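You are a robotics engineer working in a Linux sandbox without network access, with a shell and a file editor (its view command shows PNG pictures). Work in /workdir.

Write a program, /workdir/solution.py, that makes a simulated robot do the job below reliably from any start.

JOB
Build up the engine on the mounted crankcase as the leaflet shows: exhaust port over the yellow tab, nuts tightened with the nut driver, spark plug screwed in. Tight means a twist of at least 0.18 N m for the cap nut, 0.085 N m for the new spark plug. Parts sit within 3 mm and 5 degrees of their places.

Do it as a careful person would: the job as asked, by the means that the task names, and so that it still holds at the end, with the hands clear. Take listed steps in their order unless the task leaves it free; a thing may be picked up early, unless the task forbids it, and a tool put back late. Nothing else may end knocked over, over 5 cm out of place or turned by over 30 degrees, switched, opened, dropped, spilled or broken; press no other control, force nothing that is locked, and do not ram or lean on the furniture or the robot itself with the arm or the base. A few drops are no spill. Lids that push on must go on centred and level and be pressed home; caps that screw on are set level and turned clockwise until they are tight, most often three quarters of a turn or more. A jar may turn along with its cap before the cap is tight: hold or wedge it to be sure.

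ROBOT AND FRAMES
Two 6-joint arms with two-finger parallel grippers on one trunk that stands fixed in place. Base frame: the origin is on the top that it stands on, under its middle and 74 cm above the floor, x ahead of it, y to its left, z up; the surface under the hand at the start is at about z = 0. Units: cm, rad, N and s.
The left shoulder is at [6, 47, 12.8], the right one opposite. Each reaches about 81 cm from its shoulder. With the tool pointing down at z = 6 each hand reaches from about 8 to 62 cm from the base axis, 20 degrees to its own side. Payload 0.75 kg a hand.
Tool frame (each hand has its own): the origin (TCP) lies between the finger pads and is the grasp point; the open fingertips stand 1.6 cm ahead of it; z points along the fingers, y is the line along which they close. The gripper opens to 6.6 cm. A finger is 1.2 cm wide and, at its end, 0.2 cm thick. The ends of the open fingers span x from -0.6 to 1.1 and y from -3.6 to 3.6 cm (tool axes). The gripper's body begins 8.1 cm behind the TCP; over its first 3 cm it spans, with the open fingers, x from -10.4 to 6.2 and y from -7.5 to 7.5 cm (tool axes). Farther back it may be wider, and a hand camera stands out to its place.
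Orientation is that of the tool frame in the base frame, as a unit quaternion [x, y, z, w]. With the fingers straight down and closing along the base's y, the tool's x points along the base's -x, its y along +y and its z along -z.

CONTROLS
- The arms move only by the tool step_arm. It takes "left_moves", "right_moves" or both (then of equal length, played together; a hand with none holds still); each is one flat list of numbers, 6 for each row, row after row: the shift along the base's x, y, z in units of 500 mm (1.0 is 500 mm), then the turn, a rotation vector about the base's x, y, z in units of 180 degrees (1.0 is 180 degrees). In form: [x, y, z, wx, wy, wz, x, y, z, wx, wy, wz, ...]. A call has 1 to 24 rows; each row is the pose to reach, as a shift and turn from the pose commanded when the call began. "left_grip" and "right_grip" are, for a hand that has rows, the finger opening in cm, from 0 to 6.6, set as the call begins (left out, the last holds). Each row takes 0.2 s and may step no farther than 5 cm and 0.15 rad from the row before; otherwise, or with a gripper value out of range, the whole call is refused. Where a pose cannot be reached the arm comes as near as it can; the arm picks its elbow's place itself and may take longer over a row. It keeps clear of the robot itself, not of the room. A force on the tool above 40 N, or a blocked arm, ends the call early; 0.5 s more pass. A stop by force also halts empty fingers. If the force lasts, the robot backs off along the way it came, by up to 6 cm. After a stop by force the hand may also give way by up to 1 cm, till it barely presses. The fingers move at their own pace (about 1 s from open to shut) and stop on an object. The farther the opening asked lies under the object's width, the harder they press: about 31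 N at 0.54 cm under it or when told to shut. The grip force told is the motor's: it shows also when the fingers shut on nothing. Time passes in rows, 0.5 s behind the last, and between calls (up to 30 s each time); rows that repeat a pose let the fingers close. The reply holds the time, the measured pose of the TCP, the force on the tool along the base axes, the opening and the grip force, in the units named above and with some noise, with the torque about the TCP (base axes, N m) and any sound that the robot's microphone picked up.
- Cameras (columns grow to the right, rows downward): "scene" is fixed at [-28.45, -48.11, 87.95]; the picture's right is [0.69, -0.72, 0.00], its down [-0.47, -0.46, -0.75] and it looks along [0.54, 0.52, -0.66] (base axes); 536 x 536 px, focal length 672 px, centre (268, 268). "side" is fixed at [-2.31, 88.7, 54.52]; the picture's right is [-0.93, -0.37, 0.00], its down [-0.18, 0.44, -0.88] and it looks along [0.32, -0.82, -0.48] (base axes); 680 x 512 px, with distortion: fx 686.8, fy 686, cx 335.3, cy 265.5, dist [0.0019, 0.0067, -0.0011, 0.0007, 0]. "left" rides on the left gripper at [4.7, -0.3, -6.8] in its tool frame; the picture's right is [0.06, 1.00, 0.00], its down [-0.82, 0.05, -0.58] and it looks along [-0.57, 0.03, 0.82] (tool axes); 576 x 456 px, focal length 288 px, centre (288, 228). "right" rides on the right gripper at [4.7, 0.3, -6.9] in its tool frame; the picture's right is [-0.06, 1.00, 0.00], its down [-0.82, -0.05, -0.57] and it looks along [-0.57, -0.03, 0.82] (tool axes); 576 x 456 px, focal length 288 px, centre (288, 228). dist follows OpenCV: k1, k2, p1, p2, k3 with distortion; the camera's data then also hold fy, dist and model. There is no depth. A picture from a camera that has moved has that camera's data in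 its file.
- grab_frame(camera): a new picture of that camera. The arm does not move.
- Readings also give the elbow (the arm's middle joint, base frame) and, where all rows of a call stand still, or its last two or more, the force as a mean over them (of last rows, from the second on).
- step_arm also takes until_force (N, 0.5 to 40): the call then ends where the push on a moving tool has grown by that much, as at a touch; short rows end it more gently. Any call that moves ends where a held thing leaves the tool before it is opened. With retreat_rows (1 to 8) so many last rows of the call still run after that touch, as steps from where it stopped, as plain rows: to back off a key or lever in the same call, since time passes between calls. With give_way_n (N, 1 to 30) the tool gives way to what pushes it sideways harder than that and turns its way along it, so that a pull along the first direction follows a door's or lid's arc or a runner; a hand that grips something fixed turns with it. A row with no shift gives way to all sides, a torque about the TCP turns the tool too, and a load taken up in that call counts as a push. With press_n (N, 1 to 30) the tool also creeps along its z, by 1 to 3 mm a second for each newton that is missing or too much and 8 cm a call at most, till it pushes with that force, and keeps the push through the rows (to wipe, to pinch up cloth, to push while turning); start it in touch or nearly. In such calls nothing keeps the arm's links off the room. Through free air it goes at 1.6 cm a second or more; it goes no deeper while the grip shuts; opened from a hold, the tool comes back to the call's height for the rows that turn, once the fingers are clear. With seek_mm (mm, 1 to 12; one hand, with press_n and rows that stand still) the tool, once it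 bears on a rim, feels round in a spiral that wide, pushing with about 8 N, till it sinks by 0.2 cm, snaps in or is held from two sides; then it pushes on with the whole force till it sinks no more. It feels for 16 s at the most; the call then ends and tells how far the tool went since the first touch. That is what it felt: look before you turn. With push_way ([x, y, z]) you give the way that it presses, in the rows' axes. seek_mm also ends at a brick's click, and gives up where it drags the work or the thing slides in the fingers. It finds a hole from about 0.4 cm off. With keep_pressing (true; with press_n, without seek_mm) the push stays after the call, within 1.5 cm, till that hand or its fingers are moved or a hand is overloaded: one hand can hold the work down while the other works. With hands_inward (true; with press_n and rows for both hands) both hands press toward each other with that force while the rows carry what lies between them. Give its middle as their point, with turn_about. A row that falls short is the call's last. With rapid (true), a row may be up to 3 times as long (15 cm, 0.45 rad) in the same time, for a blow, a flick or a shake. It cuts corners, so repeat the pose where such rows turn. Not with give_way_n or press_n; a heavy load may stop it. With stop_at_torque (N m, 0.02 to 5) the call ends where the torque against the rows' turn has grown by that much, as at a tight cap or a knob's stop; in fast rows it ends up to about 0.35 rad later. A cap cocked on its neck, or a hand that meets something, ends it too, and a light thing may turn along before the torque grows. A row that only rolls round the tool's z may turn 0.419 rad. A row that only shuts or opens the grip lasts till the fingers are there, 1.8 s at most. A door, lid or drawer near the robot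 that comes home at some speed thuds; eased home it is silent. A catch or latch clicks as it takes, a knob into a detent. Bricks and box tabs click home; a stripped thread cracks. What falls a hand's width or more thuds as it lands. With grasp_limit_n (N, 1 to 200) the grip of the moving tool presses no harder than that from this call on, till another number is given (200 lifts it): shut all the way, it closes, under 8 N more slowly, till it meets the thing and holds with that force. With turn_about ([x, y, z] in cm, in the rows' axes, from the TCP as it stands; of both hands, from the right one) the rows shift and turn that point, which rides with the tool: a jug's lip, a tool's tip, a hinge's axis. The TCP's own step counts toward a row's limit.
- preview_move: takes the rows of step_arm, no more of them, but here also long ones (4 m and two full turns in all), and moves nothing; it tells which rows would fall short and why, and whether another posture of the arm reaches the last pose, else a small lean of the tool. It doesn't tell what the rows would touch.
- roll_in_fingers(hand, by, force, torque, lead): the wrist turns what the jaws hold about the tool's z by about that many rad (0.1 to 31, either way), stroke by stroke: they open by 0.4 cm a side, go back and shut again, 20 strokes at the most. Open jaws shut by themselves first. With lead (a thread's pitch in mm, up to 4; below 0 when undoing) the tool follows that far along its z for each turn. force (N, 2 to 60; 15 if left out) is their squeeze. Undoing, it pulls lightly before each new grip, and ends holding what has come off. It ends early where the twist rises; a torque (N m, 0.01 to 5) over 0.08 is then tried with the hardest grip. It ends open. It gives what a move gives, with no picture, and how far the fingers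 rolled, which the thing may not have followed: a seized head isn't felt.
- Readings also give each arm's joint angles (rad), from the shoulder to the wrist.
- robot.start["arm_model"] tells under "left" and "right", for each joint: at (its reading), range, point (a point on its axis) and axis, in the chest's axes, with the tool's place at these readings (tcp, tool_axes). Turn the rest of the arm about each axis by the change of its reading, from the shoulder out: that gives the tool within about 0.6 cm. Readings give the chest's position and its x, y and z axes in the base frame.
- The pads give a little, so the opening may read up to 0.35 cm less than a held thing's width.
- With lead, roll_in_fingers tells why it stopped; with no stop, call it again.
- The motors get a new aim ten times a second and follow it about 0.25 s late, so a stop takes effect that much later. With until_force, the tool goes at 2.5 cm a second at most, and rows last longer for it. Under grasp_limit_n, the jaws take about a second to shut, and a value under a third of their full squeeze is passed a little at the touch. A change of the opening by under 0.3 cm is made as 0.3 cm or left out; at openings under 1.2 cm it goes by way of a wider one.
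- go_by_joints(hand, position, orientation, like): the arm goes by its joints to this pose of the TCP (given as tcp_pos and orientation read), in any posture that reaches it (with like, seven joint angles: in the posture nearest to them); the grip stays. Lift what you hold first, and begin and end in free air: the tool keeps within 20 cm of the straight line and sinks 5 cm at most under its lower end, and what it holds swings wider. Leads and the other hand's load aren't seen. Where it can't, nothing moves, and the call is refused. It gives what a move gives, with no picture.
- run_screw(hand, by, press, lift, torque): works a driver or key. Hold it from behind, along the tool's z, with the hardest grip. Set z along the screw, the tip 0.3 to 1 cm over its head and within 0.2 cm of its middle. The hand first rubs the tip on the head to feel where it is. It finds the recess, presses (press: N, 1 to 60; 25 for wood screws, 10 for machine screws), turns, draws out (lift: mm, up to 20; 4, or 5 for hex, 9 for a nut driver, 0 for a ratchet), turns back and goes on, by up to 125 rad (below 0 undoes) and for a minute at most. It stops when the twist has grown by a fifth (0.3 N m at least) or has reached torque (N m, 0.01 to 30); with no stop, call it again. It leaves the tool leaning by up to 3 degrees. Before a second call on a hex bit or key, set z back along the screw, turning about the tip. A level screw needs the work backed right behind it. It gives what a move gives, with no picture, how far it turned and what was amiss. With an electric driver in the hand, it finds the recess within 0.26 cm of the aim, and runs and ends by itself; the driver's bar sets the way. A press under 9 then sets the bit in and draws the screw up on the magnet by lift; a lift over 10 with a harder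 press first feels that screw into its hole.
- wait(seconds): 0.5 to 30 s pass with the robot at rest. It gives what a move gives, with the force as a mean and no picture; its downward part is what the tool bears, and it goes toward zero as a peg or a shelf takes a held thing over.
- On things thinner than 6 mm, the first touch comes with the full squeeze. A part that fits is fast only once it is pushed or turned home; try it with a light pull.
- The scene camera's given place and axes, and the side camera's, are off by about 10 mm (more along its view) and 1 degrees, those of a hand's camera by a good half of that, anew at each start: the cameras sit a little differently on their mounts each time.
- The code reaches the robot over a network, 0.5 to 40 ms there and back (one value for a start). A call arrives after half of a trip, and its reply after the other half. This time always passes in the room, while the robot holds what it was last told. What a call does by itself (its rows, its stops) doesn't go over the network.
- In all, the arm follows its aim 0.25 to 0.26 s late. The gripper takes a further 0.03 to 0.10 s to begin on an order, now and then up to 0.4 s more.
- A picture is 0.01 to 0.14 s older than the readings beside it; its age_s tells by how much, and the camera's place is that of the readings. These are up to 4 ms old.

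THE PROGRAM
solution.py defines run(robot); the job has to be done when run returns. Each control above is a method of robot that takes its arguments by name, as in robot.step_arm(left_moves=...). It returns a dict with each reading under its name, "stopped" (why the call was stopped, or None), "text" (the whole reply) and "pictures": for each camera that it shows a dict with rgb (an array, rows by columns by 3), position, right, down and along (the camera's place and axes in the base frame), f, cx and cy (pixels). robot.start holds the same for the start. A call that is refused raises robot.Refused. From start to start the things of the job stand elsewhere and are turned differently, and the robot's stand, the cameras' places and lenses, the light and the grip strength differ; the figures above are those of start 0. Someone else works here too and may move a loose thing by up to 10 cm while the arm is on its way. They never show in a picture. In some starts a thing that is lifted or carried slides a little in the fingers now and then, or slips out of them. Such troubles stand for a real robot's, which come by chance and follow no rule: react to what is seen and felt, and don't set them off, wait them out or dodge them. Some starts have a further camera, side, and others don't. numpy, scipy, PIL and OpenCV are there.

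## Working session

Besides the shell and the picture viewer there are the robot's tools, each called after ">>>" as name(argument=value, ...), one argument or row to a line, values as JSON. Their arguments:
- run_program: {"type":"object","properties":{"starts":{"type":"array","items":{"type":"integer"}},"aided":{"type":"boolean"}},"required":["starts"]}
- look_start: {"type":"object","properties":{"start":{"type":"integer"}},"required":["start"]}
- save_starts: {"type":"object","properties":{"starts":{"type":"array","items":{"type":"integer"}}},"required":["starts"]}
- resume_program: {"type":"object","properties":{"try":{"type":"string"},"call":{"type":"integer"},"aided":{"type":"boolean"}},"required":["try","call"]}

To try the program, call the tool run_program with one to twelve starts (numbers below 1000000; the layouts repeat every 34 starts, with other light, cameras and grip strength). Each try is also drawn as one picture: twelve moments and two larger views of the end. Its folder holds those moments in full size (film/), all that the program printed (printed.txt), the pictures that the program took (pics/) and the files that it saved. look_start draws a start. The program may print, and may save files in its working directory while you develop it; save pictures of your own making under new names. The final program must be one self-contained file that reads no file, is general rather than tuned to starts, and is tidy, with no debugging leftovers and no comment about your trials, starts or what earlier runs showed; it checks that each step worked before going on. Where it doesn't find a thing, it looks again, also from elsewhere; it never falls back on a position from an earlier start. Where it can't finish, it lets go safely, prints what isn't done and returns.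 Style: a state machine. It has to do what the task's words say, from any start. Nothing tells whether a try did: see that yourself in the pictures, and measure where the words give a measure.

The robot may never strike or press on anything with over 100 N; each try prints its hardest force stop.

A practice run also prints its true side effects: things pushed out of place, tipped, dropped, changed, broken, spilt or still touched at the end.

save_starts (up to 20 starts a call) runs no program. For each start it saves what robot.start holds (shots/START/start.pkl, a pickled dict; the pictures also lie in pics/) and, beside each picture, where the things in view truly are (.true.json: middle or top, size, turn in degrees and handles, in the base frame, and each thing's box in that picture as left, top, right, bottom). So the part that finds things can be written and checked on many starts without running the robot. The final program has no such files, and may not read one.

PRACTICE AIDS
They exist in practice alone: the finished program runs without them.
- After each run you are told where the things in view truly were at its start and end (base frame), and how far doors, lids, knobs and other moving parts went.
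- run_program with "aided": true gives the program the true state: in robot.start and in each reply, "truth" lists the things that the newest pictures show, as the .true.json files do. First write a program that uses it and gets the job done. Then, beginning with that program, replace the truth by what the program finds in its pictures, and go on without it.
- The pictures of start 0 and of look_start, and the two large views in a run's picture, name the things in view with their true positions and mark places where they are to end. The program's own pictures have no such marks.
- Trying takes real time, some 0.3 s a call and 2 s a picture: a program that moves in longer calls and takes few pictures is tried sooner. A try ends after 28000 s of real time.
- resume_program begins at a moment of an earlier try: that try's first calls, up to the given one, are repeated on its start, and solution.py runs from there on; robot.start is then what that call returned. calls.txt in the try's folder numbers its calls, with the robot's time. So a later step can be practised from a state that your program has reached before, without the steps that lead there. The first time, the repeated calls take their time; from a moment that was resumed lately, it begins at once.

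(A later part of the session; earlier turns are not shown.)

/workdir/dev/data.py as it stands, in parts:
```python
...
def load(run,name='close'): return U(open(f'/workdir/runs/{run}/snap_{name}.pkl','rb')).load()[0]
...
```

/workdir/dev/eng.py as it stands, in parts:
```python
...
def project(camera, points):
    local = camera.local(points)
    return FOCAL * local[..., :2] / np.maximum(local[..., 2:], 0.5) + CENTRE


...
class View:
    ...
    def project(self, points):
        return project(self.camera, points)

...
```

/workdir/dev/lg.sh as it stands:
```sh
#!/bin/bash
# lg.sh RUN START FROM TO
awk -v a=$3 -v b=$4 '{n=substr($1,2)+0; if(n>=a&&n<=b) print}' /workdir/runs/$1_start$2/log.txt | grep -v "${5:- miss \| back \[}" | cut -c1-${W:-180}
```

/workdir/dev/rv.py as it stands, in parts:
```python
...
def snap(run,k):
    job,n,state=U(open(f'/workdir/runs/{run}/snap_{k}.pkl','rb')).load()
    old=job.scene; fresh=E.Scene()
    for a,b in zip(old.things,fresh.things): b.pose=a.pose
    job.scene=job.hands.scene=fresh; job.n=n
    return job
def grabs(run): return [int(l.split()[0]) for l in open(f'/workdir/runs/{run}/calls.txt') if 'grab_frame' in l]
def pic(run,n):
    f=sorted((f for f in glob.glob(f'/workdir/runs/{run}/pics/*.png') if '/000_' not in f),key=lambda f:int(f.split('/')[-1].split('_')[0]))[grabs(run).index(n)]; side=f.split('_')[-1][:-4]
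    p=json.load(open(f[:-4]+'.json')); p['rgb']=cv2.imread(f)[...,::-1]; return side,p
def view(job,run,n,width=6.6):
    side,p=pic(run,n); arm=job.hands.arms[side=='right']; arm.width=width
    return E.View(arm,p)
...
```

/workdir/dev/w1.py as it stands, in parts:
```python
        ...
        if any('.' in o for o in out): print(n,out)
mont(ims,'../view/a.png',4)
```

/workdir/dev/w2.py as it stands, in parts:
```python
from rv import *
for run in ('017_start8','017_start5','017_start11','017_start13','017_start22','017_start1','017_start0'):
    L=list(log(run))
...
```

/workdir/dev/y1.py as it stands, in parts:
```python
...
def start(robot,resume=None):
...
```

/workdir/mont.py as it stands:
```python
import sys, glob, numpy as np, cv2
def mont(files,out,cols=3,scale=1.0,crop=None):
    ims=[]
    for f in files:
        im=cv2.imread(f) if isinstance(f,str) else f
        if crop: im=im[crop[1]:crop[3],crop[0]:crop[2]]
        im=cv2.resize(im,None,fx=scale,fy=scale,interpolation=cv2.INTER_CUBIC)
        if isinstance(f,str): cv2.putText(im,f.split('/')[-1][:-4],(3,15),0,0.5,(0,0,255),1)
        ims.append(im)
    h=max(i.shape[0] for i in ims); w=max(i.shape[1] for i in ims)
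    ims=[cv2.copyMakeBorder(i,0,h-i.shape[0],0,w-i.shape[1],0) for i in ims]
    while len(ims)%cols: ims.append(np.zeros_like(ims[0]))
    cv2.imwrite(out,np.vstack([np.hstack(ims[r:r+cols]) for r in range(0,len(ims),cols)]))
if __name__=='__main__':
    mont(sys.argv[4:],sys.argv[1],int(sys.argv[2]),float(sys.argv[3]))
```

```bash
cd /workdir; for s in 0 1 2 5 8 10 11 13 22 23 26 31; do awk -v s=$s '/== put/{st=$0} / plan /{pl=$0} /probe/{pr=$0} /entered/{en=$0} /pulled/{ n=split(st,a," "); gsub(/^\[[0-9]* [0-9]*s\] /,"",pl); gsub(/^\[[0-9]* [0-9]*s\] /,"",pr); gsub(/^\[[0-9]* [0-9]*s\] /,"",en); print s,a[n], $0, "|",pr,"|",en,"|",pl}' runs/017_start$s/log.txt | sed 's/  */ /g; s/asked -0.3//; s/True//' | cut -c1-230; done; python3 - <<'EOF'
import pickle
s=pickle.load(open('/workdir/shots/0/start.pkl','rb'))
print([j['range'] for j in s['arm_model']['left']['joints']] if 'joints' in s['arm_model']['left'] else s['arm_model']['left'])
EOF
```

```text
0 1 [225 377s] pulled 0.09 [ -1.5 9. -20. ] 1.4 | probe [-0.06 -0.03 0.21]  [ 8.3 -15.1 8.4] | entered [-0.03 -0.04 0.18] [ -0.32 -0.51 -44.97] [ 5. -11.7 4.6] | plan left 1.492 1.5 0.3 tilts 14.689 14.712 
0 2 [260 431s] pulled 0.008 [ -7. -23.1 -11.5] 1.23 | probe [-0.03 0.12 0.07]  [11.1 20.6 6. ] | entered [0.09 0.06 0.06] [ 0.39 0.02 -44.92] [ -3.4 -11. -0.1] | plan right 2.845 1.3 0.4 tilts 29.788 30.265 
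0 3 [292 473s] pulled 0.008 [ -3.8 -15.5 -11.6] 1.23 | probe [-0.06 0.06 0.14]  [ 7.4 17.1 6. ] | entered [-0. 0.05 0.14] [ 0.35 -0.02 -44.86] [ -5.8 -17.3 -2.9] | plan right 2.573 1.3 0.4 tilts 29.869 30.225 
0 4 [322 517s] pulled 0.008 [-10. 16.3 -13.9] 1.23 | probe [ 0.01 -0.01 0.15]  [ 9. -15.3 7.8] | entered [ 0. -0.06 0.16] [ -0.23 -0.48 -44.78] [ 2.5 -0.4 12.6] | plan left 0.846 1.3 0.0 tilts 0.043 0.292 
1 1 [230 388s] pulled 0.001 [-10.6 -22.8 -15.5] 1.25 | probe [-0.05 0. 0.19]  [ 8.4 19.2 9.5] | entered [0.03 0.03 0.19] [ 0.48 0.25 -45.13] [ -9.6 -17.9 -5.2] | plan right 0.936 1.3 0.0 tilts 0.111 0.234 
1 2 [287 465s] pulled 0.011 [ -7.7 -20.4 -13.1] 1.25 | probe [0.04 0.07 0.21]  [11. 19.3 7.9] | entered [0.07 0.04 0.18] [ 0.28 0.11 -45.1 ] [ 3.3 9.6 14.8] | plan right 1.571 1.3 0.0 tilts 15.168 15.044 
1 3 [330 526s] pulled 0.124 [ -0.9 2.9 -20.7] 1.4 | probe [-0.01 -0.05 0.21]  [0.5 0.4 2.9] | entered [-0. -0.04 0.17] [ 0.8 -0.06 -45.05] [6.3 8.8 3.1] | plan right 3.928 1.5 1.1 tilts 45.296 45.152 
1 4 [362 573s] pulled 0.015 [-13.2 13.8 -14.7] 1.4 | probe [-0.01 -0.03 0.2 ]  [ 2.4 -0.2 14.5] | entered [-0.02 -0.04 0.19] [ -0.58 -0.3 -44.96] [-10.5 10.9 -3.1] | plan left 3.186 1.5 1.1 tilts 29.891 30.019 
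2 1 [225 362s] pulled 0.328 [ -5.2 -7.5 -20.7] 1.23 | probe [0.07 0.12 0.24]  [ 3.9 6.7 18.2] | entered [0.04 0.15 0.2 ] [ 1.02 0.01 -44.76] [ 7.7 16.2 6. ] | plan right 0.831 1.3 0.0 tilts 0.185 0.292 
2 plug [562 915s] pulled 0.422 [-1.6 1.3 -7.4] 2.05 | probe [-0.01 -0.07 0.13]  [-0.8 -2.4 7.7] | entered [ 0.02 0.05 -0.27] [ -0.17 0.28 -44.87] [ 0.4 -9.4 -2.2] | plan left 2.623 2.2 0.3 tilts 14.958 75.0 
2 plug [573 927s] pulled 0.555 [-1.1 0.4 -8.3] 2.05 | probe [ 0.02 -0. 0.16]  [-2.1 2. 7.1] | entered [-0.07 0.08 -0.26] [ -0.35 -0.05 -45.28] [ 1. -11.3 -2.1] | plan left 2.623 2.2 0.3 tilts 14.958 75.0 
2 plug [584 955s] pulled 0.616 [ 0. -0.8 -8.8] 2.05 | probe [ 0.01 -0.09 0.12]  [-1.8 -3.1 9.4] | entered [-0.22 0.29 -0.19] [ -0.19 0.24 -45.06] [ 2.9 -12.6 -2.3] | plan left 2.623 2.2 0.3 tilts 14.958 75.0 
2 plug [597 985s] pulled 0.636 [-0.1 0.6 -8.3] 2.05 | probe [-0.03 -0.02 0.14]  [-2.6 -2.7 7.9] | entered [-0.2 0.25 -0.1 ] [ -0.35 -0.16 -44.82] [ 2.4 -11.9 -1.5] | plan left 2.623 2.2 0.3 tilts 14.958 75.0 
5 1 [265 427s] pulled -0.002 [ -3.3 15.1 -12.6] 1.26 | probe [-0.07 0.04 0.17]  [ 3.2 -14.6 7.1] | entered [-0.07 -0. 0.16] [ -0.44 -0.2 -44.89] [ 5.2 -14.3 6. ] | plan left 1.858 1.3 0.0 tilts 0.075 0.213 
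5 2 [294 473s] pulled -0.003 [ -4. -16.6 -14.1] 1.26 | probe [-0.09 0.03 0.4 ]  [ 5. 14.6 7.4] | entered [-0.06 -0.03 0.42] [ 0.58 0.12 -44.82] [ -3.6 -10.9 2.4] | plan right 2.075 1.5 0.3 tilts 15.105 15.153 
5 3 [327 519s] pulled 0.009 [ -2.9 11.2 -16.6] 1.26 | probe [-0.01 -0.07 0.13]  [ 1.5 -9.9 12. ] | entered [-0.01 -0.08 0.11] [ -0.32 -0.26 -45.04] [ 3.4 -8.5 13. ] | plan left 0.843 1.3 0.0 tilts 0.37 0.213 
5 4 [355 558s] pulled 0.002 [ -8.2 -16. -14. ] 1.41 | probe [-0.14 0.01 0.12]  [ 5. 13.9 6.4] | entered [-0.13 0. 0.1 ] [ 0.2 0.22 -44.95] [ -7.5 -15.2 -2.4] | plan right 1.415 1.5 0.3 tilts 0.287 0.213 
5 plug [714 1358s] pulled 0.025 [ 4. -1.2 -12.5] 2.07 | probe [ 0.03 0. -0.32]  [-1.2 0.9 3.5] | entered [-0.04 0.03 -0.45] [ 0.06 0.51 -44.93] [ 1.8 -10.5 -2.8] | plan right 1.872 2.2 0.3 tilts 30.068 60.0 
8 1 [253 407s] pulled 0.007 [ -4.3 -19.4 -13.5] 1.24 | probe [-0.1 0. 0.23]  [ 2.4 18.8 8.4] | entered [-0.11 0.03 0.19] [ 0.78 0.26 -44.72] [ 0.6 14.1 2.7] | plan right 0.936 1.3 0.0 tilts 0.158 0.295 
8 2 [288 457s] pulled 0.024 [ -4. 5.8 -22.3] 1.24 | probe [-0.04 0.06 0.15]  [-0.1 0.7 18.1] | entered [-0.06 0.01 0.13] [ -0.37 -0.19 -45.01] [-3.6 10.9 1.4] | plan left 1.072 1.3 0.0 tilts 14.938 14.724 
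8 3 [335 527s] pulled 0.009 [ -1.4 -20.1 -12.8] 1.41 | probe [-0.07 -0.01 0.31]  [ 3. 18.5 6.7] | entered [-0.06 0.02 0.27] [ 0.38 0.33 -44.61] [ -2.8 -19.2 -2.2] | plan right 2.522 1.5 0.3 tilts 15.229 15.032 
8 4 [361 566s] pulled 0.711 [-5. 16.7 -7. ] 1.24 | probe [0.05 0.08 0.15]  [ 6.5 -14.9 7.3] | entered [-0.01 -0.01 0.18] [ -0.5 -0.16 -44.98] [-4.2 13. 0.2] | plan left 1.184 1.3 0.0 tilts 14.947 14.732 
8 4 [369 576s] pulled -0.004 [ -6.6 20.9 -16.3] 1.24 | probe [0.07 0.02 0.11]  [ 7. -13.7 10.9] | entered [ 0.04 -0.01 0.07] [ -0.57 -0.44 -44.83] [-5. 15.2 -2.1] | plan left 1.184 1.3 0.0 tilts 14.947 14.732 
8 plug [694 1280s] pulled 0.027 [ -1.2 -2.2 -15. ] 2.06 | probe [ 0.02 0.03 -0.34]  [-1.4 2.4 5.5] | entered [ 0.07 0.02 -0.35] [ 0.11 -0.22 -44.86] [-6.1 6. -0.1] | plan left 2.219 2.2 0.3 tilts 15.01 75.0 
10 1 [224 361s] pulled 0.681 [ -6.3 -7.1 -22.9] 1.23 | probe [0.05 0.06 0.18]  [ 9.6 13.9 6.5] | entered [0.06 0.07 0.15] [ 0.75 -0.21 -45.02] [ 7.9 12.4 5.6] | plan right 1.165 1.3 0.0 tilts 0.124 0.379 
10 1 [237 375s] pulled 0.848 [-6.5 -6.9 -6. ] 1.18 | probe [-0.05 0.01 1.09]  [ 6.4 8.9 27.2] | entered [0. 0.13 1.09] [ 2.04 -0.2 -45.14] [ 9.4 10.7 13.1] | plan right 1.165 1.3 0.0 tilts 0.124 0.379 
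10 1 [252 407s] pulled 0.044 [-10.8 -11.1 -21.1] 1.18 | probe [0.09 0.05 1.11]  [ 7.8 9.8 25.3] | entered [ 0.55 -0.08 0.97] [ 1.08 -0.21 -44.69] [ 7.1 2.9 12.4] | plan right 1.165 1.3 0.0 tilts 0.124 0.379 
10 plug [345 546s] pulled 0.309 [-12. 14.4 -6.8] 2.05 | probe [ 0.06 -0.01 -0.19]  [ 1.8 -0.3 6.7] | entered [ 0.07 0.04 -0.23] [ -0.11 -0.47 -44.95] [-12.7 14.8 -5.4] | plan left 2.522 2.2 0.3 tilts 44.992 45.0 
11 1 [241 397s] pulled 0.006 [ -8.9 -12.1 -13.8] 1.25 | probe [-0.05 0.03 0.08]  [6.1 8.2 5.7] | entered [-0.05 0.03 0.04] [ 0.43 0.03 -44.86] [-4.7 -6.2 3.7] | plan right 0.83 1.3 0.0 tilts 0.325 0.356 
11 2 [276 454s] pulled 0.016 [ -9.4 -18.6 -12. ] 1.25 | probe [0. 0.01 0.23]  [ 0.3 1.5 -0.2] | entered [-0. -0.04 0.21] [ 0.35 -0.2 -45.04] [ -8.1 -14. 0.5] | plan right 1.101 1.3 0.0 tilts 15.14 14.928 
11 3 [304 495s] pulled 0.17 [ -7.1 -9.9 -21.6] 1.26 | probe [-0.04 -0.06 0.21]  [ 2.7 5.9 17.5] | entered [-0.09 -0.11 0.2 ] [ 0.22 -0.04 -44.91] [4.2 9.7 6.1] | plan right 0.83 1.3 0.0 tilts 0.182 0.356 
11 4 [338 548s] pulled 0.038 [ -0.1 4.7 -17.5] 1.25 | probe [-0.03 0.05 0.13]  [-2.3 -2.7 9.6] | entered [-0.06 0.02 0.14] [ 0.46 0.05 -45. ] [7.8 3. 2.4] | plan right 2.773 1.3 0.4 tilts 44.925 44.925 
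13 1 [225 360s] pulled 0.038 [ -7. -9.1 -26.7] 1.39 | probe [-0.03 0.02 0.22]  [ 2.3 3.2 10.1] | entered [-0.04 0.03 0.19] [ 1.01 -0.1 -44.91] [ 7.8 12.8 7.6] | plan right 2.517 1.5 1.1 tilts 0.05 0.333 
13 2 [255 402s] pulled 0.019 [-12.2 -15.2 -14.1] 1.22 | probe [-0.03 0.03 0.18]  [ 7. 12.1 0.9] | entered [-0.06 0.05 0.14] [ 0.8 -0.12 -44.81] [11.6 19.6 8.7] | plan right 0.876 1.3 0.0 tilts 0.09 0.333 
13 3 [304 462s] pulled 0.008 [ -9.1 -15.1 -12.9] 1.22 | probe [-0.05 -0.01 0.22]  [ 2.8 7.9 19.9] | entered [-0.09 -0.01 0.18] [ 0.44 -0.01 -44.78] [ -8.4 -12.7 -1.2] | plan right 0.839 1.3 0.0 tilts 0.335 0.333 
13 4 [335 510s] pulled 0.009 [ -9.4 -12.5 -12.7] 1.22 | probe [-0.05 0.14 0.18]  [ 9.6 12.9 6.6] | entered [-0.07 0.17 0.14] [ 0.48 -0.25 -44.83] [-5.8 -7.3 1.3] | plan right 0.826 1.3 0.0 tilts 0.271 0.333 
22 1 [231 387s] pulled 0.078 [ -3.5 -9.1 -24.3] 1.25 | probe [ 0.1 -0.01 0.29]  [ 3.8 12.1 6.6] | entered [ 0.14 -0.03 0.25] [ 0.67 0.02 -44.93] [ 4.9 7.6 10.5] | plan right 0.824 1.3 0.0 tilts 0.052 0.326 
22 2 [258 424s] pulled 0.001 [ -4.2 -14.9 -14. ] 1.25 | probe [ 0.07 -0.08 0.16]  [ 7.3 14.4 7.7] | entered [ 0.07 -0.08 0.14] [ 0.69 -0.29 -44.88] [ 2.2 2.8 -2.4] | plan right 0.869 1.3 0.0 tilts 0.241 0.326 
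22 3 [286 464s] pulled -0.0 [ -4.7 -14.9 -13.9] 1.25 | probe [ 0.13 -0. 0.19]  [ 5.4 18.4 6.6] | entered [0.12 0.03 0.16] [ 0.66 0.19 -45.02] [ -3.9 -12.3 0.8] | plan right 0.846 1.3 0.0 tilts 0.148 0.326 
22 4 [318 510s] pulled 0.111 [ -2.5 5. -24.4] 1.25 | probe [0.07 0.07 0.16]  [ 7.9 10.3 8.6] | entered [0.08 0.07 0.16] [ 0.71 0.11 -44.83] [6.4 9.2 4.7] | plan right 2.117 1.3 0.4 tilts 29.961 30.088 
22 plug [751 1274s] pulled 0.036 [ 2. -7.2 -15.6] 2.04 | probe [-0.07 0.01 -0.21]  [ 0.1 -0.1 3.5] | entered [-0.07 0.04 -0.35] [ -0.14 0.43 -44.51] [ 1.5 -7.9 -2.5] | plan right 1.793 2.2 0.3 tilts 30.001 60.0 
23 1 [249 416s] pulled 0.009 [ -8.9 -19.4 -13.7] 1.22 | probe [0.05 0.02 0.13]  [ 9.3 17.3 6. ] | entered [0.05 0.03 0.12] [ 0.69 -0.12 -44.92] [-0.3 -0.1 1.3] | plan right 0.946 1.3 0.0 tilts 0.106 0.27 
23 2 [277 455s] pulled 0.011 [ -9.7 -18.3 -13.3] 1.22 | probe [0.05 0.05 0.17]  [11.7 18.5 9.2] | entered [0.04 0.05 0.17] [ 0.63 0.14 -44.6 ] [ -8.6 -16.8 -5.5] | plan right 1.516 1.3 0.0 tilts 15.26 15.253 
23 2 [307 492s] pulled 0.011 [-10.6 15.6 -14.5] 1.19 | probe [-0.14 -0.09 0.95]  [ 3.5 -5.6 17.7] | entered [-0.23 0.02 0.94] [ -1.13 -0.88 -45.05] [-9.5 13.3 4.7] | plan left 1.18 1.3 0.0 tilts 1.029 0.27 
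23 plug [403 668s] pulled 0.385 [-0.6 1.4 -8.1] 2.05 | probe [ 0.06 0.01 -0.29]  [2. 0.5 5.2] | entered [-0.02 -0.03 -0.31] [ -0.04 0.1 -45.06] [ 8.1 8.3 -0.7] | plan right 1.752 2.2 0.3 tilts 30.009 60.0 
31 1 [232 368s] pulled 0.006 [ -3.5 -21.1 -14.7] 1.25 | probe [-0.03 0.1 0.18]  [ 3.3 20.5 8.2] | entered [-0.03 0.07 0.16] [ 0.62 0.06 -44.92] [ 0. 9. 13.7] | plan right 0.962 1.3 0.0 tilts 0.067 0.247 
31 2 [260 407s] pulled 0.004 [ -2.7 -18.9 -12.8] 1.25 | probe [-0.06 -0.05 0.18]  [ 2.6 11.1 -0.7] | entered [-0.14 -0.01 0.12] [ 0.42 0.18 -44.57] [ -2.7 -17.8 -3.8] | plan right 1.239 1.3 0.0 tilts 14.73 15.214 
31 3 [287 444s] pulled 0.016 [ -1.4 -21.8 -12.9] 1.25 | probe [-0.06 -0.01 0.21]  [ 3.4 18. 6.7] | entered [-0. -0.03 0.21] [ 0.21 0.01 -44.85] [-0.5 5.5 15.5] | plan right 1.413 1.3 0.0 tilts 14.981 15.175 
31 plug [445 713s] pulled 0.39 [ 0.6 0.6 -7.6] 2.07 | probe [-0.04 -0.01 -0.16]  [-0.2 -2.1 5.1] | entered [ 0.03 -0.04 -0.21] [ 0.15 -0.18 -44.86] [ 4. 10.3 -0.6] | plan right 2.143 2.2 0.3 tilts 30.032 60.0 
{'at': [0.62937, -0.22235, 0.0, 1.58999, 0.0, 1.78111, 0.62989], 'range': [[-3.05433, 3.05433], [-1.81514, 1.22173], [0.0, 0.0], [0.03491, 3.10669], [-3.05433, 3.05433], [-1.8326, 2.19911], [-3.05433, 3.05433]], 'point': [[6.0, 47.0, -4.8], [6.0, 47.0, 0.0], [6.0, 47.0, 0.0], [5.35, 47.48, 30.58], [21.18, 35.95, 34.61], [29.1, 30.18, 36.63], [29.04, 30.22, 26.16]], 'axis': [[0.0, 0.0, -1.0], [0.5886, 0.8084, 0.0], [0.0, 0.0, 0.0], [0.5886, 0.8084, 0.0], [-0.7918, 0.5765, -0.2018], [0.5886, 0.8084, -0.0001], [0.0058, -0.0042, 1.0]], 'slides': [False, False, False, False, False, False, False], 'tcp': [28.99, 30.26, 16.66], 'tool_axes': [[-1.0, -0.0013, 0.005], [-0.0013, 1.0, 0.0042], [-0.005, 0.0042, -1.0]]}
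```

```bash
cd /workdir/dev; cat > w4.py <<'EOF'
from rv import *
ims=[]
for run,ns in (('017_start11',(591,599,601)),('017_start8',(613,623,662)),('017_start13',None),('017_start5',None)):
    job=snap(run,12); sc=job.scene
    if ns is None: ns=[n for n in grabs(run) if n>job.n][2:5]
    for n in ns:
        v=view(job,run,n,2.5); c=v.project(sc.stand.pose((0,0,4))); h=90
        M=np.array([[2,0,2*(h-c[0])],[0,2,2*(h-c[1])]]); im=cv2.warpAffine(v.rgb[...,::-1],M,(4*h,4*h),flags=cv2.INTER_CUBIC)
        cv2.putText(im,f'{run[9:]} {n}',(3,15),0,.5,(0,0,255),1); ims.append(im)
mont(ims,'../view/a.png',3)
EOF
python3 w4.py
```

```text
(no output)
```

View /workdir/view/a.png

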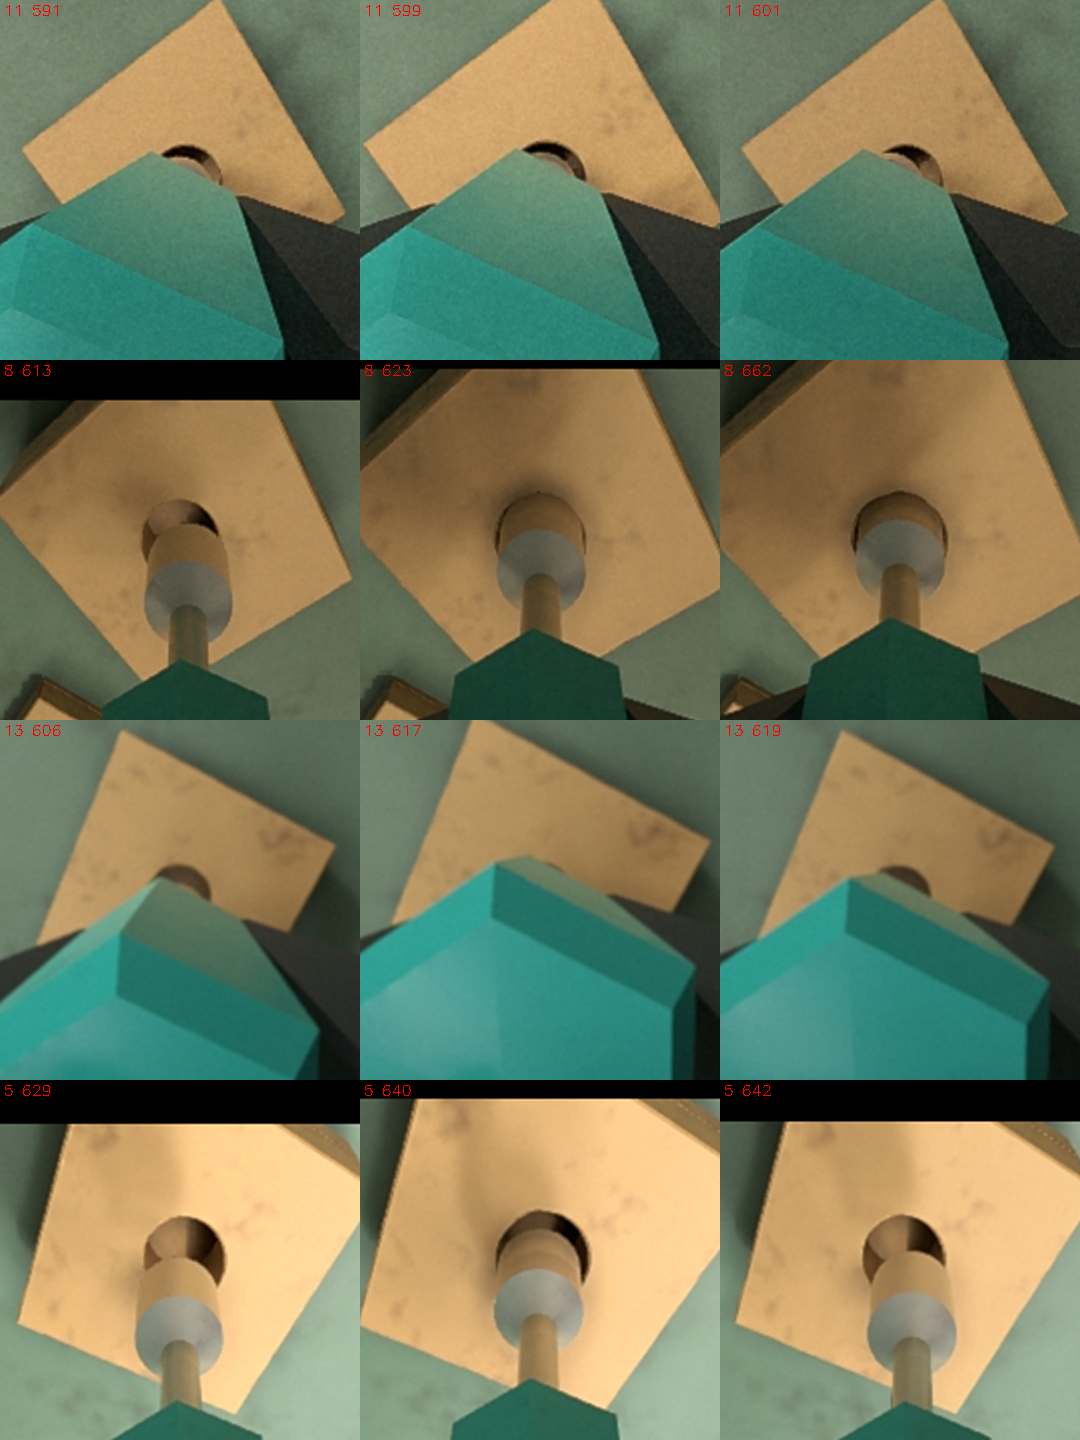

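```bash
cd /workdir; W=170 dev/lg.sh 017 0 330 345; echo ...;  W=170 dev/lg.sh 017 0 459 503
```

```text
[331 528s]    truth [48.4, -32.5, 8.5] [1.6, 15.4] yaw -63.0 tilt 0 mine [ 48.54 -32.69   8.46]
[331 528s] confirm nut driver 0.82 166.404 tint 1.0 [ 0.05 -0.09 -0.02] [-0.21 -0.13 -0.49]
[336 536s] gripped 2.53 2.58 [-0.09 -0.04  0.32]
[338 538s]    truth [48.4, -32.4, 11.8] [4.9, 18.7] yaw -63.0 tilt 1 mine [ 48.61 -32.67  11.75]
[338 538s] in hand [ 0.03 -0.07 -0.01] [ 0.54 -0.17 -0.01] 0.61 168.281 2.53
[338 538s] == put tighten cap nut 1
[338 538s] TROUBLE the nut driver can't be put in its place as it is held
[338 538s] == recover tighten cap nut 1
[339 539s]    anchor [-0.03 -0.11 -0.28] [ 0.24  0.16 -0.23]
[340 540s]    anchor [-0.04  0.02  0.1 ] [ 0.2  -0.02  0.03]
[341 540s]    truth [48.4, -32.3, 11.9] [5.0, 18.8] yaw -63.0 tilt 1 mine [ 48.54 -32.6   11.84]
[341 540s] in hand [ 0. -0. -0.] [0.03 0.03 0.04] 0.608 167.864 2.53
[341 540s] == put tighten cap nut 1
[341 540s] TROUBLE the nut driver can't be put in its place as it is held
[341 540s] == recover tighten cap nut 1
[342 541s]    anchor [-0.    0.   -0.02] [0.07 0.11 0.1 ]
[343 541s]    anchor [ 0.    0.   -0.01] [ 0.06 -0.09 -0.07]
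[344 541s]    truth [48.4, -32.3, 11.9] [5.0, 18.8] yaw -63.0 tilt 1 mine [ 48.54 -32.6   11.83]
[344 541s] in hand [-0.  0.  0.] [-0.04 -0.01 -0.04] 0.613 169.085 2.53
[344 541s] == set_down tighten cap nut 1
[344 541s] == put tighten cap nut 1
...
[459 760s]    truth [29.8, 4.8, 23.6] [16.7, 30.5] yaw 135.0 tilt 0 mine [30.07  4.71 23.54]
[459 760s] confirm nut driver 0.829 315.159 tint 1.0 [-0.01  0.06  0.03] [ 0.04 -0.13 -0.42]
[459 760s] == decide tighten cap nut 1
[459 760s] off seat [-0.01  0.06 -0.6 ] [  0.07  -0.12 -29.65]
[459 760s] == advance tighten cap nut 1
[459 760s] SNAP 9 call 459 real 1835
[459 760s] == decide tighten cap nut 2
[459 760s] off seat [-4.3  -4.3  -0.66] [  0.     0.   -16.03]
[459 760s] == take tighten cap nut 2
[459 760s] plan left 0.282 2.58 0.0 tilts 15.0 15.0 True
[462 766s]    truth [29.8, 4.8, 23.6] [16.7, 30.5] yaw 135.0 tilt 0 mine [30.07  4.71 23.54]
[462 766s] confirm nut driver 0.867 234.859 tint 1.0 [-0.06  0.06  0.01] [0.06 0.12 0.61]
[467 775s] gripped 2.53 2.58 [ 0.05 -0.16  0.18]
[469 776s]    truth [29.7, 4.8, 27.0] [20.1, 34.0] yaw 136.0 tilt 1 mine [29.87  4.76 26.97]
[469 776s] in hand [ 0.08 -0.14  0.01] [ 1.24  0.01 -0.17] 0.905 129.421 2.53
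[469 776s] == put tighten cap nut 2
[472 779s]    truth [34.3, 9.1, 27.7] [20.8, 34.6] yaw 150.0 tilt 0 mine [34.51  8.93 27.65]
[472 779s] in hand [ 0.02 -0.02  0.  ] [0.06 0.07 0.05] 0.92 132.46 2.53
[472 779s] head [ 0.09 -0.01  0.02] -0.235 0.747 179.967
[481 788s] probe [-0.06 -0.03  1.14] asked 0.8 [ 6.9 -8.8  6.3]
[482 791s] entered [-0.14 -0.04 -0.1 ] [ -0.28  -0.11 -60.09] [-12.   12.3  -6.8]
[483 791s]    truth [34.2, 9.1, 24.2] [17.3, 31.1] yaw 90.0 tilt 0 mine [34.32  8.99 24.15]
[483 791s] in hand [-0.7  -0.01 -0.24] [ 0.13 -6.08  0.05] 0.728 59.0 2.53
[484 794s] released [ 0.53  0.35 -0.18] [ 0.02  0.03 -0.13]
[487 799s]    truth [33.9, 9.4, 24.2] [17.2, 31.2] yaw 90.0 tilt 4 mine [34.32  9.   24.16]
[487 799s] confirm nut driver 0.446 85.72 tint 1.0 [-0.36  0.21  0.69] [-0.42 -0.24  1.26]
[487 799s] == decide tighten cap nut 2
[487 799s] off seat [0.24 0.52 0.7 ] [ 2.27 -5.54  0.86]
[487 799s] == take tighten cap nut 2
[487 799s] plan left 0.269 2.58 0.0 tilts 13.969 15.0 True
[491 806s]    truth [34.2, 9.1, 24.2] [17.3, 31.1] yaw 97.0 tilt 0 mine [33.94  9.24 24.86]
[491 806s] confirm nut driver 0.362 120.943 tint 1.0 [ 0.18 -0.45  0.01] [ -0.06   0.05 -10.  ]
[491 806s] TROUBLE the nut driver is not where it was
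[491 806s] == recover tighten cap nut 2
[492 807s]    anchor [0.   0.03 0.04] [ 0.03 -0.03  0.08]
[493 808s]    anchor [ 0.16 -0.12  0.13] [-0.   -0.   -0.17]
[493 808s] == find tighten cap nut 2
[497 814s]    truth [34.2, 9.1, 24.2] [17.3, 31.1] yaw 97.0 tilt 0 mine [33.94  9.24 24.86]
[497 814s] confirm nut driver 0.341 134.859 tint 1.0 [-0.41  0.08 -0.03] [ -0.6    0.97 -12.95]
[497 814s] == search tighten cap nut 2
[500 820s]    look
[503 825s]   > step_arm {'left_grip': 6.6} | stopped in row 5 (left hand): the force on the tool passed its limit at 49 N (the readings are from after the stop); the comm
[503 825s] TROUBLE the left arm was stopped on its way
[503 825s] == recover tighten cap nut 2
```

```bash
cd /workdir/dev; cat > w5.py <<'EOF'
from rv import *
ims=[]
for run,ns in (('017_start0',(472,483,338)),('017_start22',(452,465,509)),('017_start8',(388,441,446)),('017_start1',(463,471,484))):
    for n in ns:
        if n not in grabs(run): n=min(grabs(run),key=lambda m:abs(m-n))
        im=pic(run,n)[1]['rgb'][...,::-1].copy(); cv2.putText(im,f'{run[9:]} {n}',(3,15),0,.5,(0,0,255),1); ims.append(im)
mont(ims,'../view/a.png',3,.75)
EOF
python3 w5.py
```

```text
(no output)
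```

View /workdir/view/a.png

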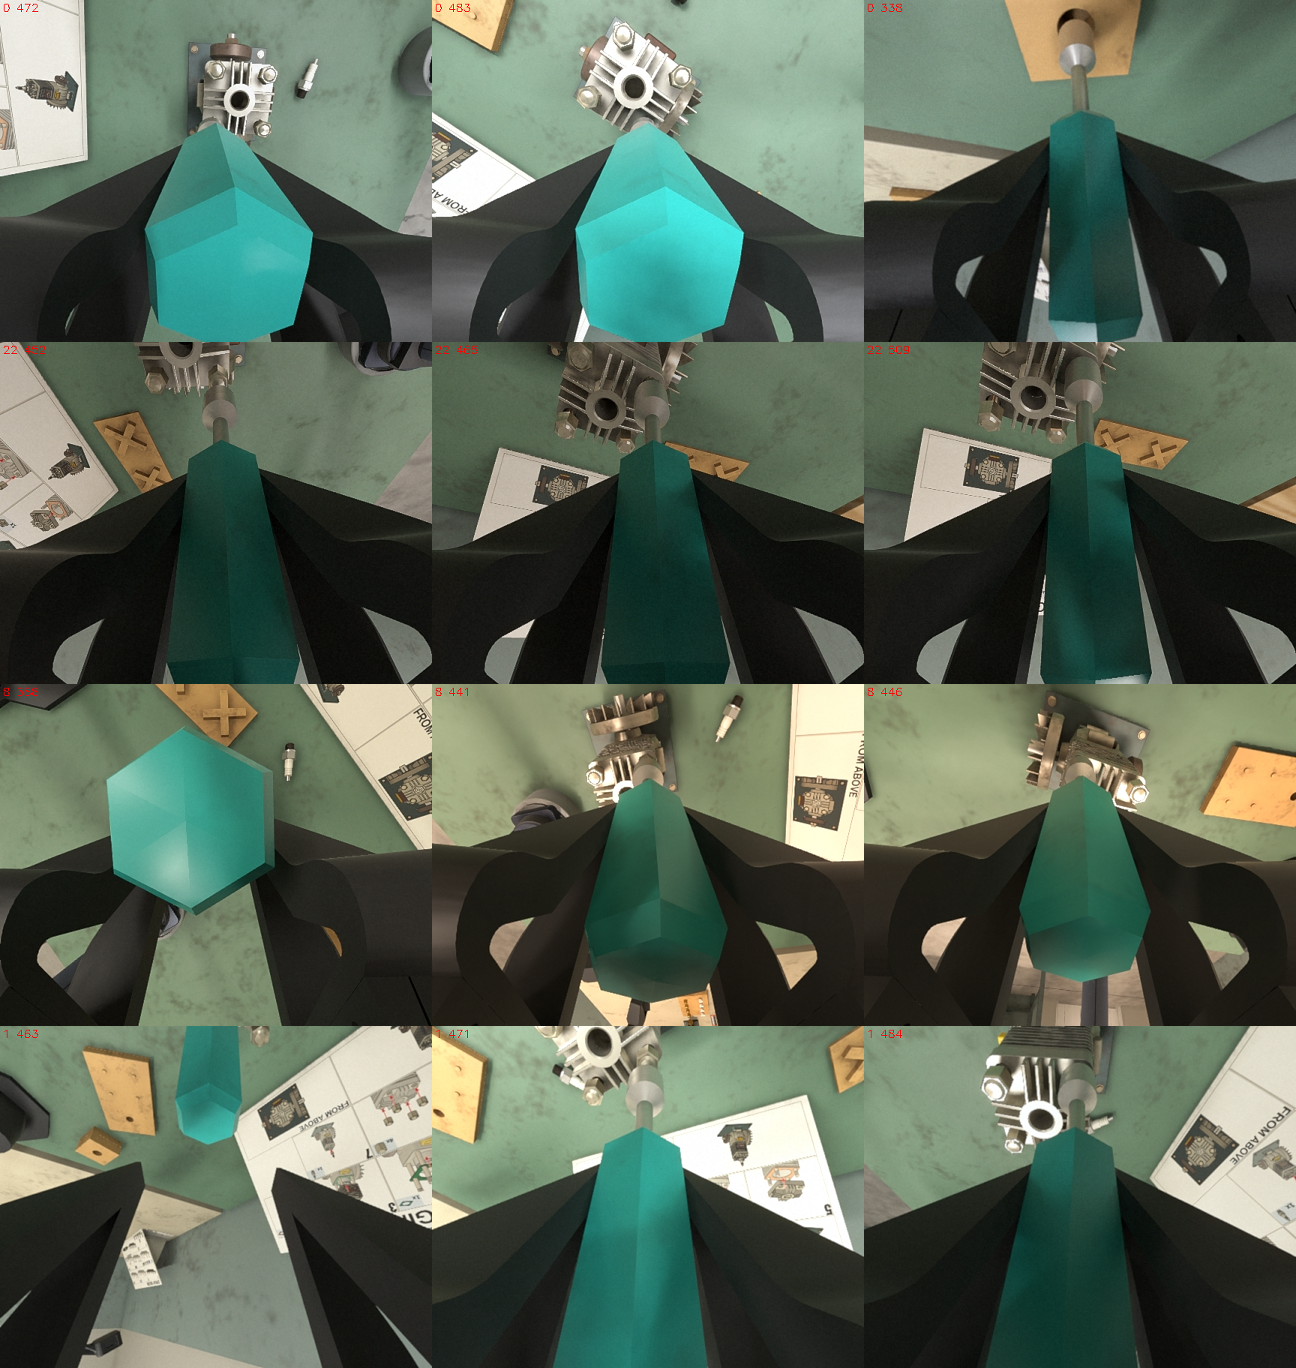

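```bash
cd /workdir; for s in 5 8 22 23 31 10; do echo "--- $s"; awk '/== screw screw in/{on=1} on' runs/017_start$s/log.txt | grep "stroke\|tighten\|standing\|step_arm\|truth" | cut -c1-150 | awk '/stroke/{a[++n]=$0; next} {for(i=(n>3?n-2:1);i<=n;i++) print a[i]; n=0; print}' | head -16; done
```

```text
--- 5
--- 8
[701 1291s]    truth [17.0, 7.0, 20.2] [17.3, 23.1] yaw -60.0 tilt 0 mine [16.32  6.76 20.01]
[701 1291s] standing [-0.   -0.07  0.21] 0.334 left 310.0 0.0
[708 1305s] stroke 290.348 [-0.16  0.05 -0.08] [-0.06  0.18  0.  ] 1.85 0.03 [ 1.6 -8.   0.7]
[710 1317s] stroke 590.053 [-0.07 -0.03 -0.  ] [-0.2   0.03 -0.  ] 1.85 0.03 [ 1.2 -7.9 -0.5]
[712 1328s] stroke 889.867 [-0.1  -0.01 -0.1 ] [-0.01  0.2   0.  ] 1.85 0.04 [ 2.2 -9.3  0.7]
[714 1337s]   > step_arm {'grasp_limit_n': 12, 'stop_at_torque': 0.051000000000000004, 'rapid': True, 'left_grip': 0.0} | stopped in row 11 (left hand
[714 1337s] stroke 1018.941 [ 0.02 -0.14  0.04] [-0.23  0.14 -0.  ] 1.85 -0.14 [ 0.8 -1.3  1.3]
[719 1342s] tighten 0 lag 0.767 M 0.1 0.1 1.78 [-0.09  0.05  0.09] [-2.1  2.7  3.8]
[720 1343s] tighten 1 lag 0.467 M 0.14 0.1 1.78 [-0.07  0.04  0.08] [-3.6  9.5  0.4]
[721 1344s] tighten 2 lag 0.677 M 0.15 0.1 1.78 [-0.07  0.05  0.08] [-6.  16.3  0.1]
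[726 1351s]    truth [17.0, 7.0, 19.8] [16.9, 22.7] yaw -5.0 tilt 0 mine [16.44  6.91 19.82]
--- 22
[760 1291s]    truth [22.0, -3.0, 20.2] [17.3, 23.1] yaw 75.0 tilt 0 mine [21.85 -2.96 20.46]
[760 1291s] standing [-0.01  0.02  0.68] 1.324 left 320.0 0.0
[767 1307s] stroke 303.971 [ 0.09 -0.14 -0.28] [ 0.26 -0.13 -0.  ] 1.85 0.05 [  8.3 -23.2   7. ]
[769 1318s] stroke 603.358 [ 0.08 -0.13 -0.27] [-0.05 -0.12  0.  ] 1.85 0.03 [  7.1 -21.7   3.4]
[771 1330s] stroke 902.927 [-0.04 -0.03 -0.08] [-0.02 -0.22  0.  ] 1.85 0.08 [  2.7 -10.    0.9]
[773 1339s]   > step_arm {'grasp_limit_n': 12, 'stop_at_torque': 0.051000000000000004, 'rapid': True, 'left_grip': 0.0} | stopped in row 12 (left hand
[773 1339s] stroke 1033.052 [ 0.04 -0.08 -0.13] [ 0.23 -0.03 -0.  ] 1.9 -0.12 [ 0.3  1.5 -0.3]
[778 1344s] tighten 0 lag 1.302 M 0.31 -0.03 1.8 [-0.   -0.01 -0.2 ] [-3.5  7.   0.5]
[783 1349s]    truth [22.0, -3.0, 19.8] [16.9, 22.7] yaw 120.0 tilt 0 mine [21.96 -2.98 19.78]
--- 23
[411 683s]    truth [32.0, 1.9, 20.2] [17.3, 23.1] yaw -180.0 tilt 0 mine [32.16  1.88 20.36]
[411 683s] standing [ 0.   -0.01  0.57] 0.451 left 320.0 0.0
[416 696s] stroke 280.336 [-0.    0.04 -0.  ] [-0.16 -0.02 -0.  ] 1.84 0.0 [  4.9 -10.9   0.9]
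[418 707s] stroke 580.26 [ 0.03  0.02 -0.03] [-0.25 -0.2  -0.  ] 1.84 0.07 [ 1.6 -4.4 -2.9]
[420 717s] stroke 880.3 [ 0.09 -0.02 -0.04] [-0.3  -0.23 -0.  ] 1.84 0.01 [ 3.6 -9.2 -1.5]
[422 727s]   > step_arm {'grasp_limit_n': 12, 'stop_at_torque': 0.051000000000000004, 'rapid': True, 'left_grip': 0.0} | stopped in row 13 (left hand)
[422 727s] stroke 1031.814 [-0.03  0.13  0.32] [-0.   -0.05  0.  ] 1.87 -0.17 [-7.8 15.  -8.1]
[427 733s] tighten 0 lag 0.002 M 0.0 0.04 1.8 [ 0.   -0.01  0.2 ] [-4.1  6.9 -8.1]
[428 734s] tighten 1 lag 0.556 M 0.18 0.04 1.8 [ 0.04 -0.01 -0.05] [  9.7 -17.5   5.4]
[433 739s]    truth [31.9, 2.0, 19.8] [16.9, 22.7] yaw -135.0 tilt 0 mine [32.09  1.97 19.81]
--- 31
[452 727s]    truth [17.1, 6.9, 20.2] [17.3, 23.1] yaw -166.0 tilt 0 mine [16.94  6.98 20.48]
[452 727s] standing [ 0.09 -0.1   0.65] 0.918 left 310.0 0.0
[458 740s] stroke 302.924 [ 0.   -0.02 -0.15] [0.16 0.13 0.  ] 1.83 0.04 [  3.8 -11.    2.4]
[460 752s] stroke 602.865 [ 0.02 -0.02 -0.05] [-0.1   0.18  0.  ] 1.83 0.02 [  3.4 -11.3   2.3]
[462 764s] stroke 902.698 [ 0.   -0.05 -0.05] [-0.17  0.04 -0.  ] 1.83 0.01 [ 4.  -9.7  1.4]
[464 773s]   > step_arm {'grasp_limit_n': 12, 'stop_at_torque': 0.051000000000000004, 'rapid': True, 'left_grip': 0.0} | stopped in row 11 (left hand)
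[464 773s] stroke 1027.146 [-0.03  0.01 -0.04] [ 0.26  0.16 -0.  ] 1.83 -0.09 [ 1.7 -2.2  2.1]
[469 778s] tighten 0 lag -0.072 M -0.03 -0.02 1.79 [-0.01 -0.02 -0.01] [  2.9 -11.    1.6]
[470 779s] tighten 1 lag 0.81 M 0.16 -0.02 1.79 [-0.   -0.01 -0.01] [ 2.3 -7.   0. ]
[475 785s]    truth [17.0, 7.0, 19.8] [16.9, 22.7] yaw -117.0 tilt 0 mine [16.89  7.1  19.8 ]
--- 10
[353 562s]    truth [32.1, -8.1, 20.2] [17.3, 23.1] yaw -29.0 tilt 0 mine [31.95 -8.29 20.62]
[353 562s] standing [ 0.13 -0.07  0.8 ] 0.813 right 160.0 0.0
[368 610s] stroke 709.258 [-0.02  0.07 -0.12] [ 0.12  0.14 -0.  ] 1.84 0.06 [ 7.1 10.1  0.9]
[370 618s] stroke 829.341 [-0.    0.03 -0.18] [-0.11  0.3   0.  ] 1.84 0.04 [ 2.1  2.7 -4. ]
[372 626s] stroke 949.139 [ 0.02  0.05 -0.09] [-0.05  0.18  0.  ] 1.84 0.04 [ 5.9 11.3  0.4]
[374 633s]   > step_arm {'grasp_limit_n': 12, 'stop_at_torque': 0.051000000000000004, 'rapid': True, 'right_grip': 0.0} | stopped in row 8 (right hand
[374 633s] stroke 1023.496 [-0.01  0.02  0.09] [0.22 0.07 0.  ] 1.84 -0.12 [0.9 2.3 0.2]
[379 638s] tighten 0 lag 0.133 M 0.07 0.01 1.79 [0.01 0.01 0.06] [4.3 6.4 9.6]
[380 639s] tighten 1 lag 0.355 M 0.19 0.01 1.79 [-0.05  0.04  0.07] [-1.  -2.2  5.6]
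[385 645s]    truth [32.0, -8.0, 19.8] [16.9, 22.7] yaw 22.0 tilt 0 mine [31.86 -8.23 19.86]
```

```bash
cd /workdir; for s in 0 1 5 8 11 13 22; do echo "--- $s"; grep "standing\|tighten [0-9]\|stroke" runs/017_start$s/log.txt | sed 's/  */ /g' | awk '/stroke/{m=m" "$(NF-3); n++; last=$4; next} /standing/{print "ST", $(NF-2), $(NF-1), $NF; next} {if(n) print "  strokes",n,last; n=0; m=""; printf "    t%s lag %s M %s base %s\n",$4,$6,$8,$9}' | tr '\n' ' ' | sed 's/ST/\nST/g; s/  */ /g'; echo; done
```

```text
--- 0

ST left 320.0 0.0 strokes 7 2002.644 t0 lag -0.059 M 0.04 base -0.01 t1 lag 0.151 M 0.04 base -0.01 t2 lag 0.932 M 0.16 base -0.01 t3 lag 1.558 M 0.37 base -0.01 
--- 1

ST right 170.0 45.0 strokes 17 2070.916 t0 lag 0.354 M 0.43 base 0.09 
ST left 170.0 30.0 strokes 17 2072.3 t0 lag 0.921 M 0.36 base 0.05 
ST left 320.0 0.0 strokes 7 2072.227 t0 lag 1.032 M 0.35 base -0.02 
ST right 140.0 30.0 strokes 18 2072.106 t0 lag 0.26 M 0.13 base -0.08 t1 lag 0.803 M 0.52 base -0.08 
--- 5

ST left 320.0 0.0 strokes 7 2070.936 t0 lag 1.318 M 0.39 base 0.1 
ST left 320.0 0.0 strokes 7 2042.543 t0 lag 1.501 M 0.41 base 0.09 
ST left 320.0 0.0 strokes 8 2064.491 t0 lag -0.156 M 0.06 base 0.0 t1 lag 0.074 M 0.08 base 0.0 t2 lag 0.855 M 0.3 base 0.0 t3 lag 1.613 M 0.36 base 0.0 
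ST left 180.0 15.0 strokes 13 2138.422 t0 lag 1.497 M 0.46 base 0.12 
--- 8

ST left 320.0 0.0 strokes 7 2069.416 t0 lag 0.655 M 0.13 base -0.01 t1 lag 1.753 M 0.49 base -0.01 
ST left 320.0 0.0 strokes 7 2067.085 t0 lag -0.058 M 0.01 base 0.0 t1 lag 1.022 M 0.23 base 0.0 t2 lag 1.599 M 0.42 base 0.0 
ST left 320.0 0.0 strokes 7 2073.142 t0 lag 0.284 M 0.18 base 0.02 t1 lag 1.409 M 0.35 base 0.02 
ST left 320.0 0.0 strokes 7 2065.539 t0 lag 0.078 M 0.06 base -0.02 t1 lag 0.301 M 0.06 base -0.02 t2 lag 1.275 M 0.36 base -0.02 
ST left 310.0 0.0 strokes 4 1018.941 t0 lag 0.767 M 0.1 base 0.1 t1 lag 0.467 M 0.14 base 0.1 t2 lag 0.677 M 0.15 base 0.1 
--- 11

ST right 310.0 0.0 strokes 7 2063.616 t0 lag 0.04 M 0.0 base 0.03 t1 lag -0.035 M 0.04 base 0.03 t2 lag 0.113 M 0.15 base 0.03 t3 lag 1.126 M 0.3 base 0.03 t4 lag 1.448 M 0.46 base 0.03 
ST right 320.0 0.0 strokes 7 2062.584 t0 lag 0.345 M 0.05 base 0.0 t1 lag 0.274 M 0.07 base 0.0 t2 lag 0.511 M 0.07 base 0.0 t3 lag 1.309 M 0.33 base 0.0 
ST right 320.0 0.0 strokes 7 2075.949 t0 lag 0.527 M 0.16 base -0.03 t1 lag 1.553 M 0.41 base -0.03 
ST right 320.0 0.0 strokes 7 2064.302 t0 lag -0.156 M 0.02 base 0.0 t1 lag 0.629 M 0.24 base 0.0 t2 lag 0.837 M 0.25 base 0.0 t3 lag 1.216 M 0.4 base 0.0 
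--- 13

ST right 320.0 0.0 strokes 7 2058.955 t0 lag 0.542 M 0.12 base -0.01 t1 lag 1.211 M 0.27 base -0.01 t2 lag 1.139 M 0.33 base -0.01 
ST right 320.0 0.0 strokes 7 2060.601 t0 lag 0.768 M 0.23 base 0.0 t1 lag 1.142 M 0.33 base 0.0 
ST right 320.0 0.0 strokes 7 2065.864 t0 lag 0.095 M 0.07 base 0.0 t1 lag 0.234 M 0.06 base 0.0 t2 lag 1.072 M 0.35 base 0.0 
ST right 310.0 0.0 strokes 7 1946.543 t0 lag 0.193 M 0.05 base 0.02 t1 lag 0.172 M 0.01 base 0.02 t2 lag 0.151 M 0.08 base 0.02 t3 lag 1.566 M 0.42 base 0.02 
--- 22

ST right 320.0 0.0 strokes 7 2061.772 t0 lag -0.274 M 0.04 base 0.03 t1 lag -0.072 M 0.04 base 0.03 t2 lag 0.007 M 0.0 base 0.03 t3 lag 0.86 M 0.26 base 0.03 t4 lag 1.415 M 0.47 base 0.03 
ST right 320.0 0.0 strokes 7 2062.883 t0 lag 0.169 M 0.03 base -0.05 t1 lag 0.36 M 0.09 base -0.05 t2 lag 1.335 M 0.43 base -0.05 
ST left 320.0 0.0 strokes 4 1033.052 t0 lag 1.302 M 0.31 base -0.03 
```

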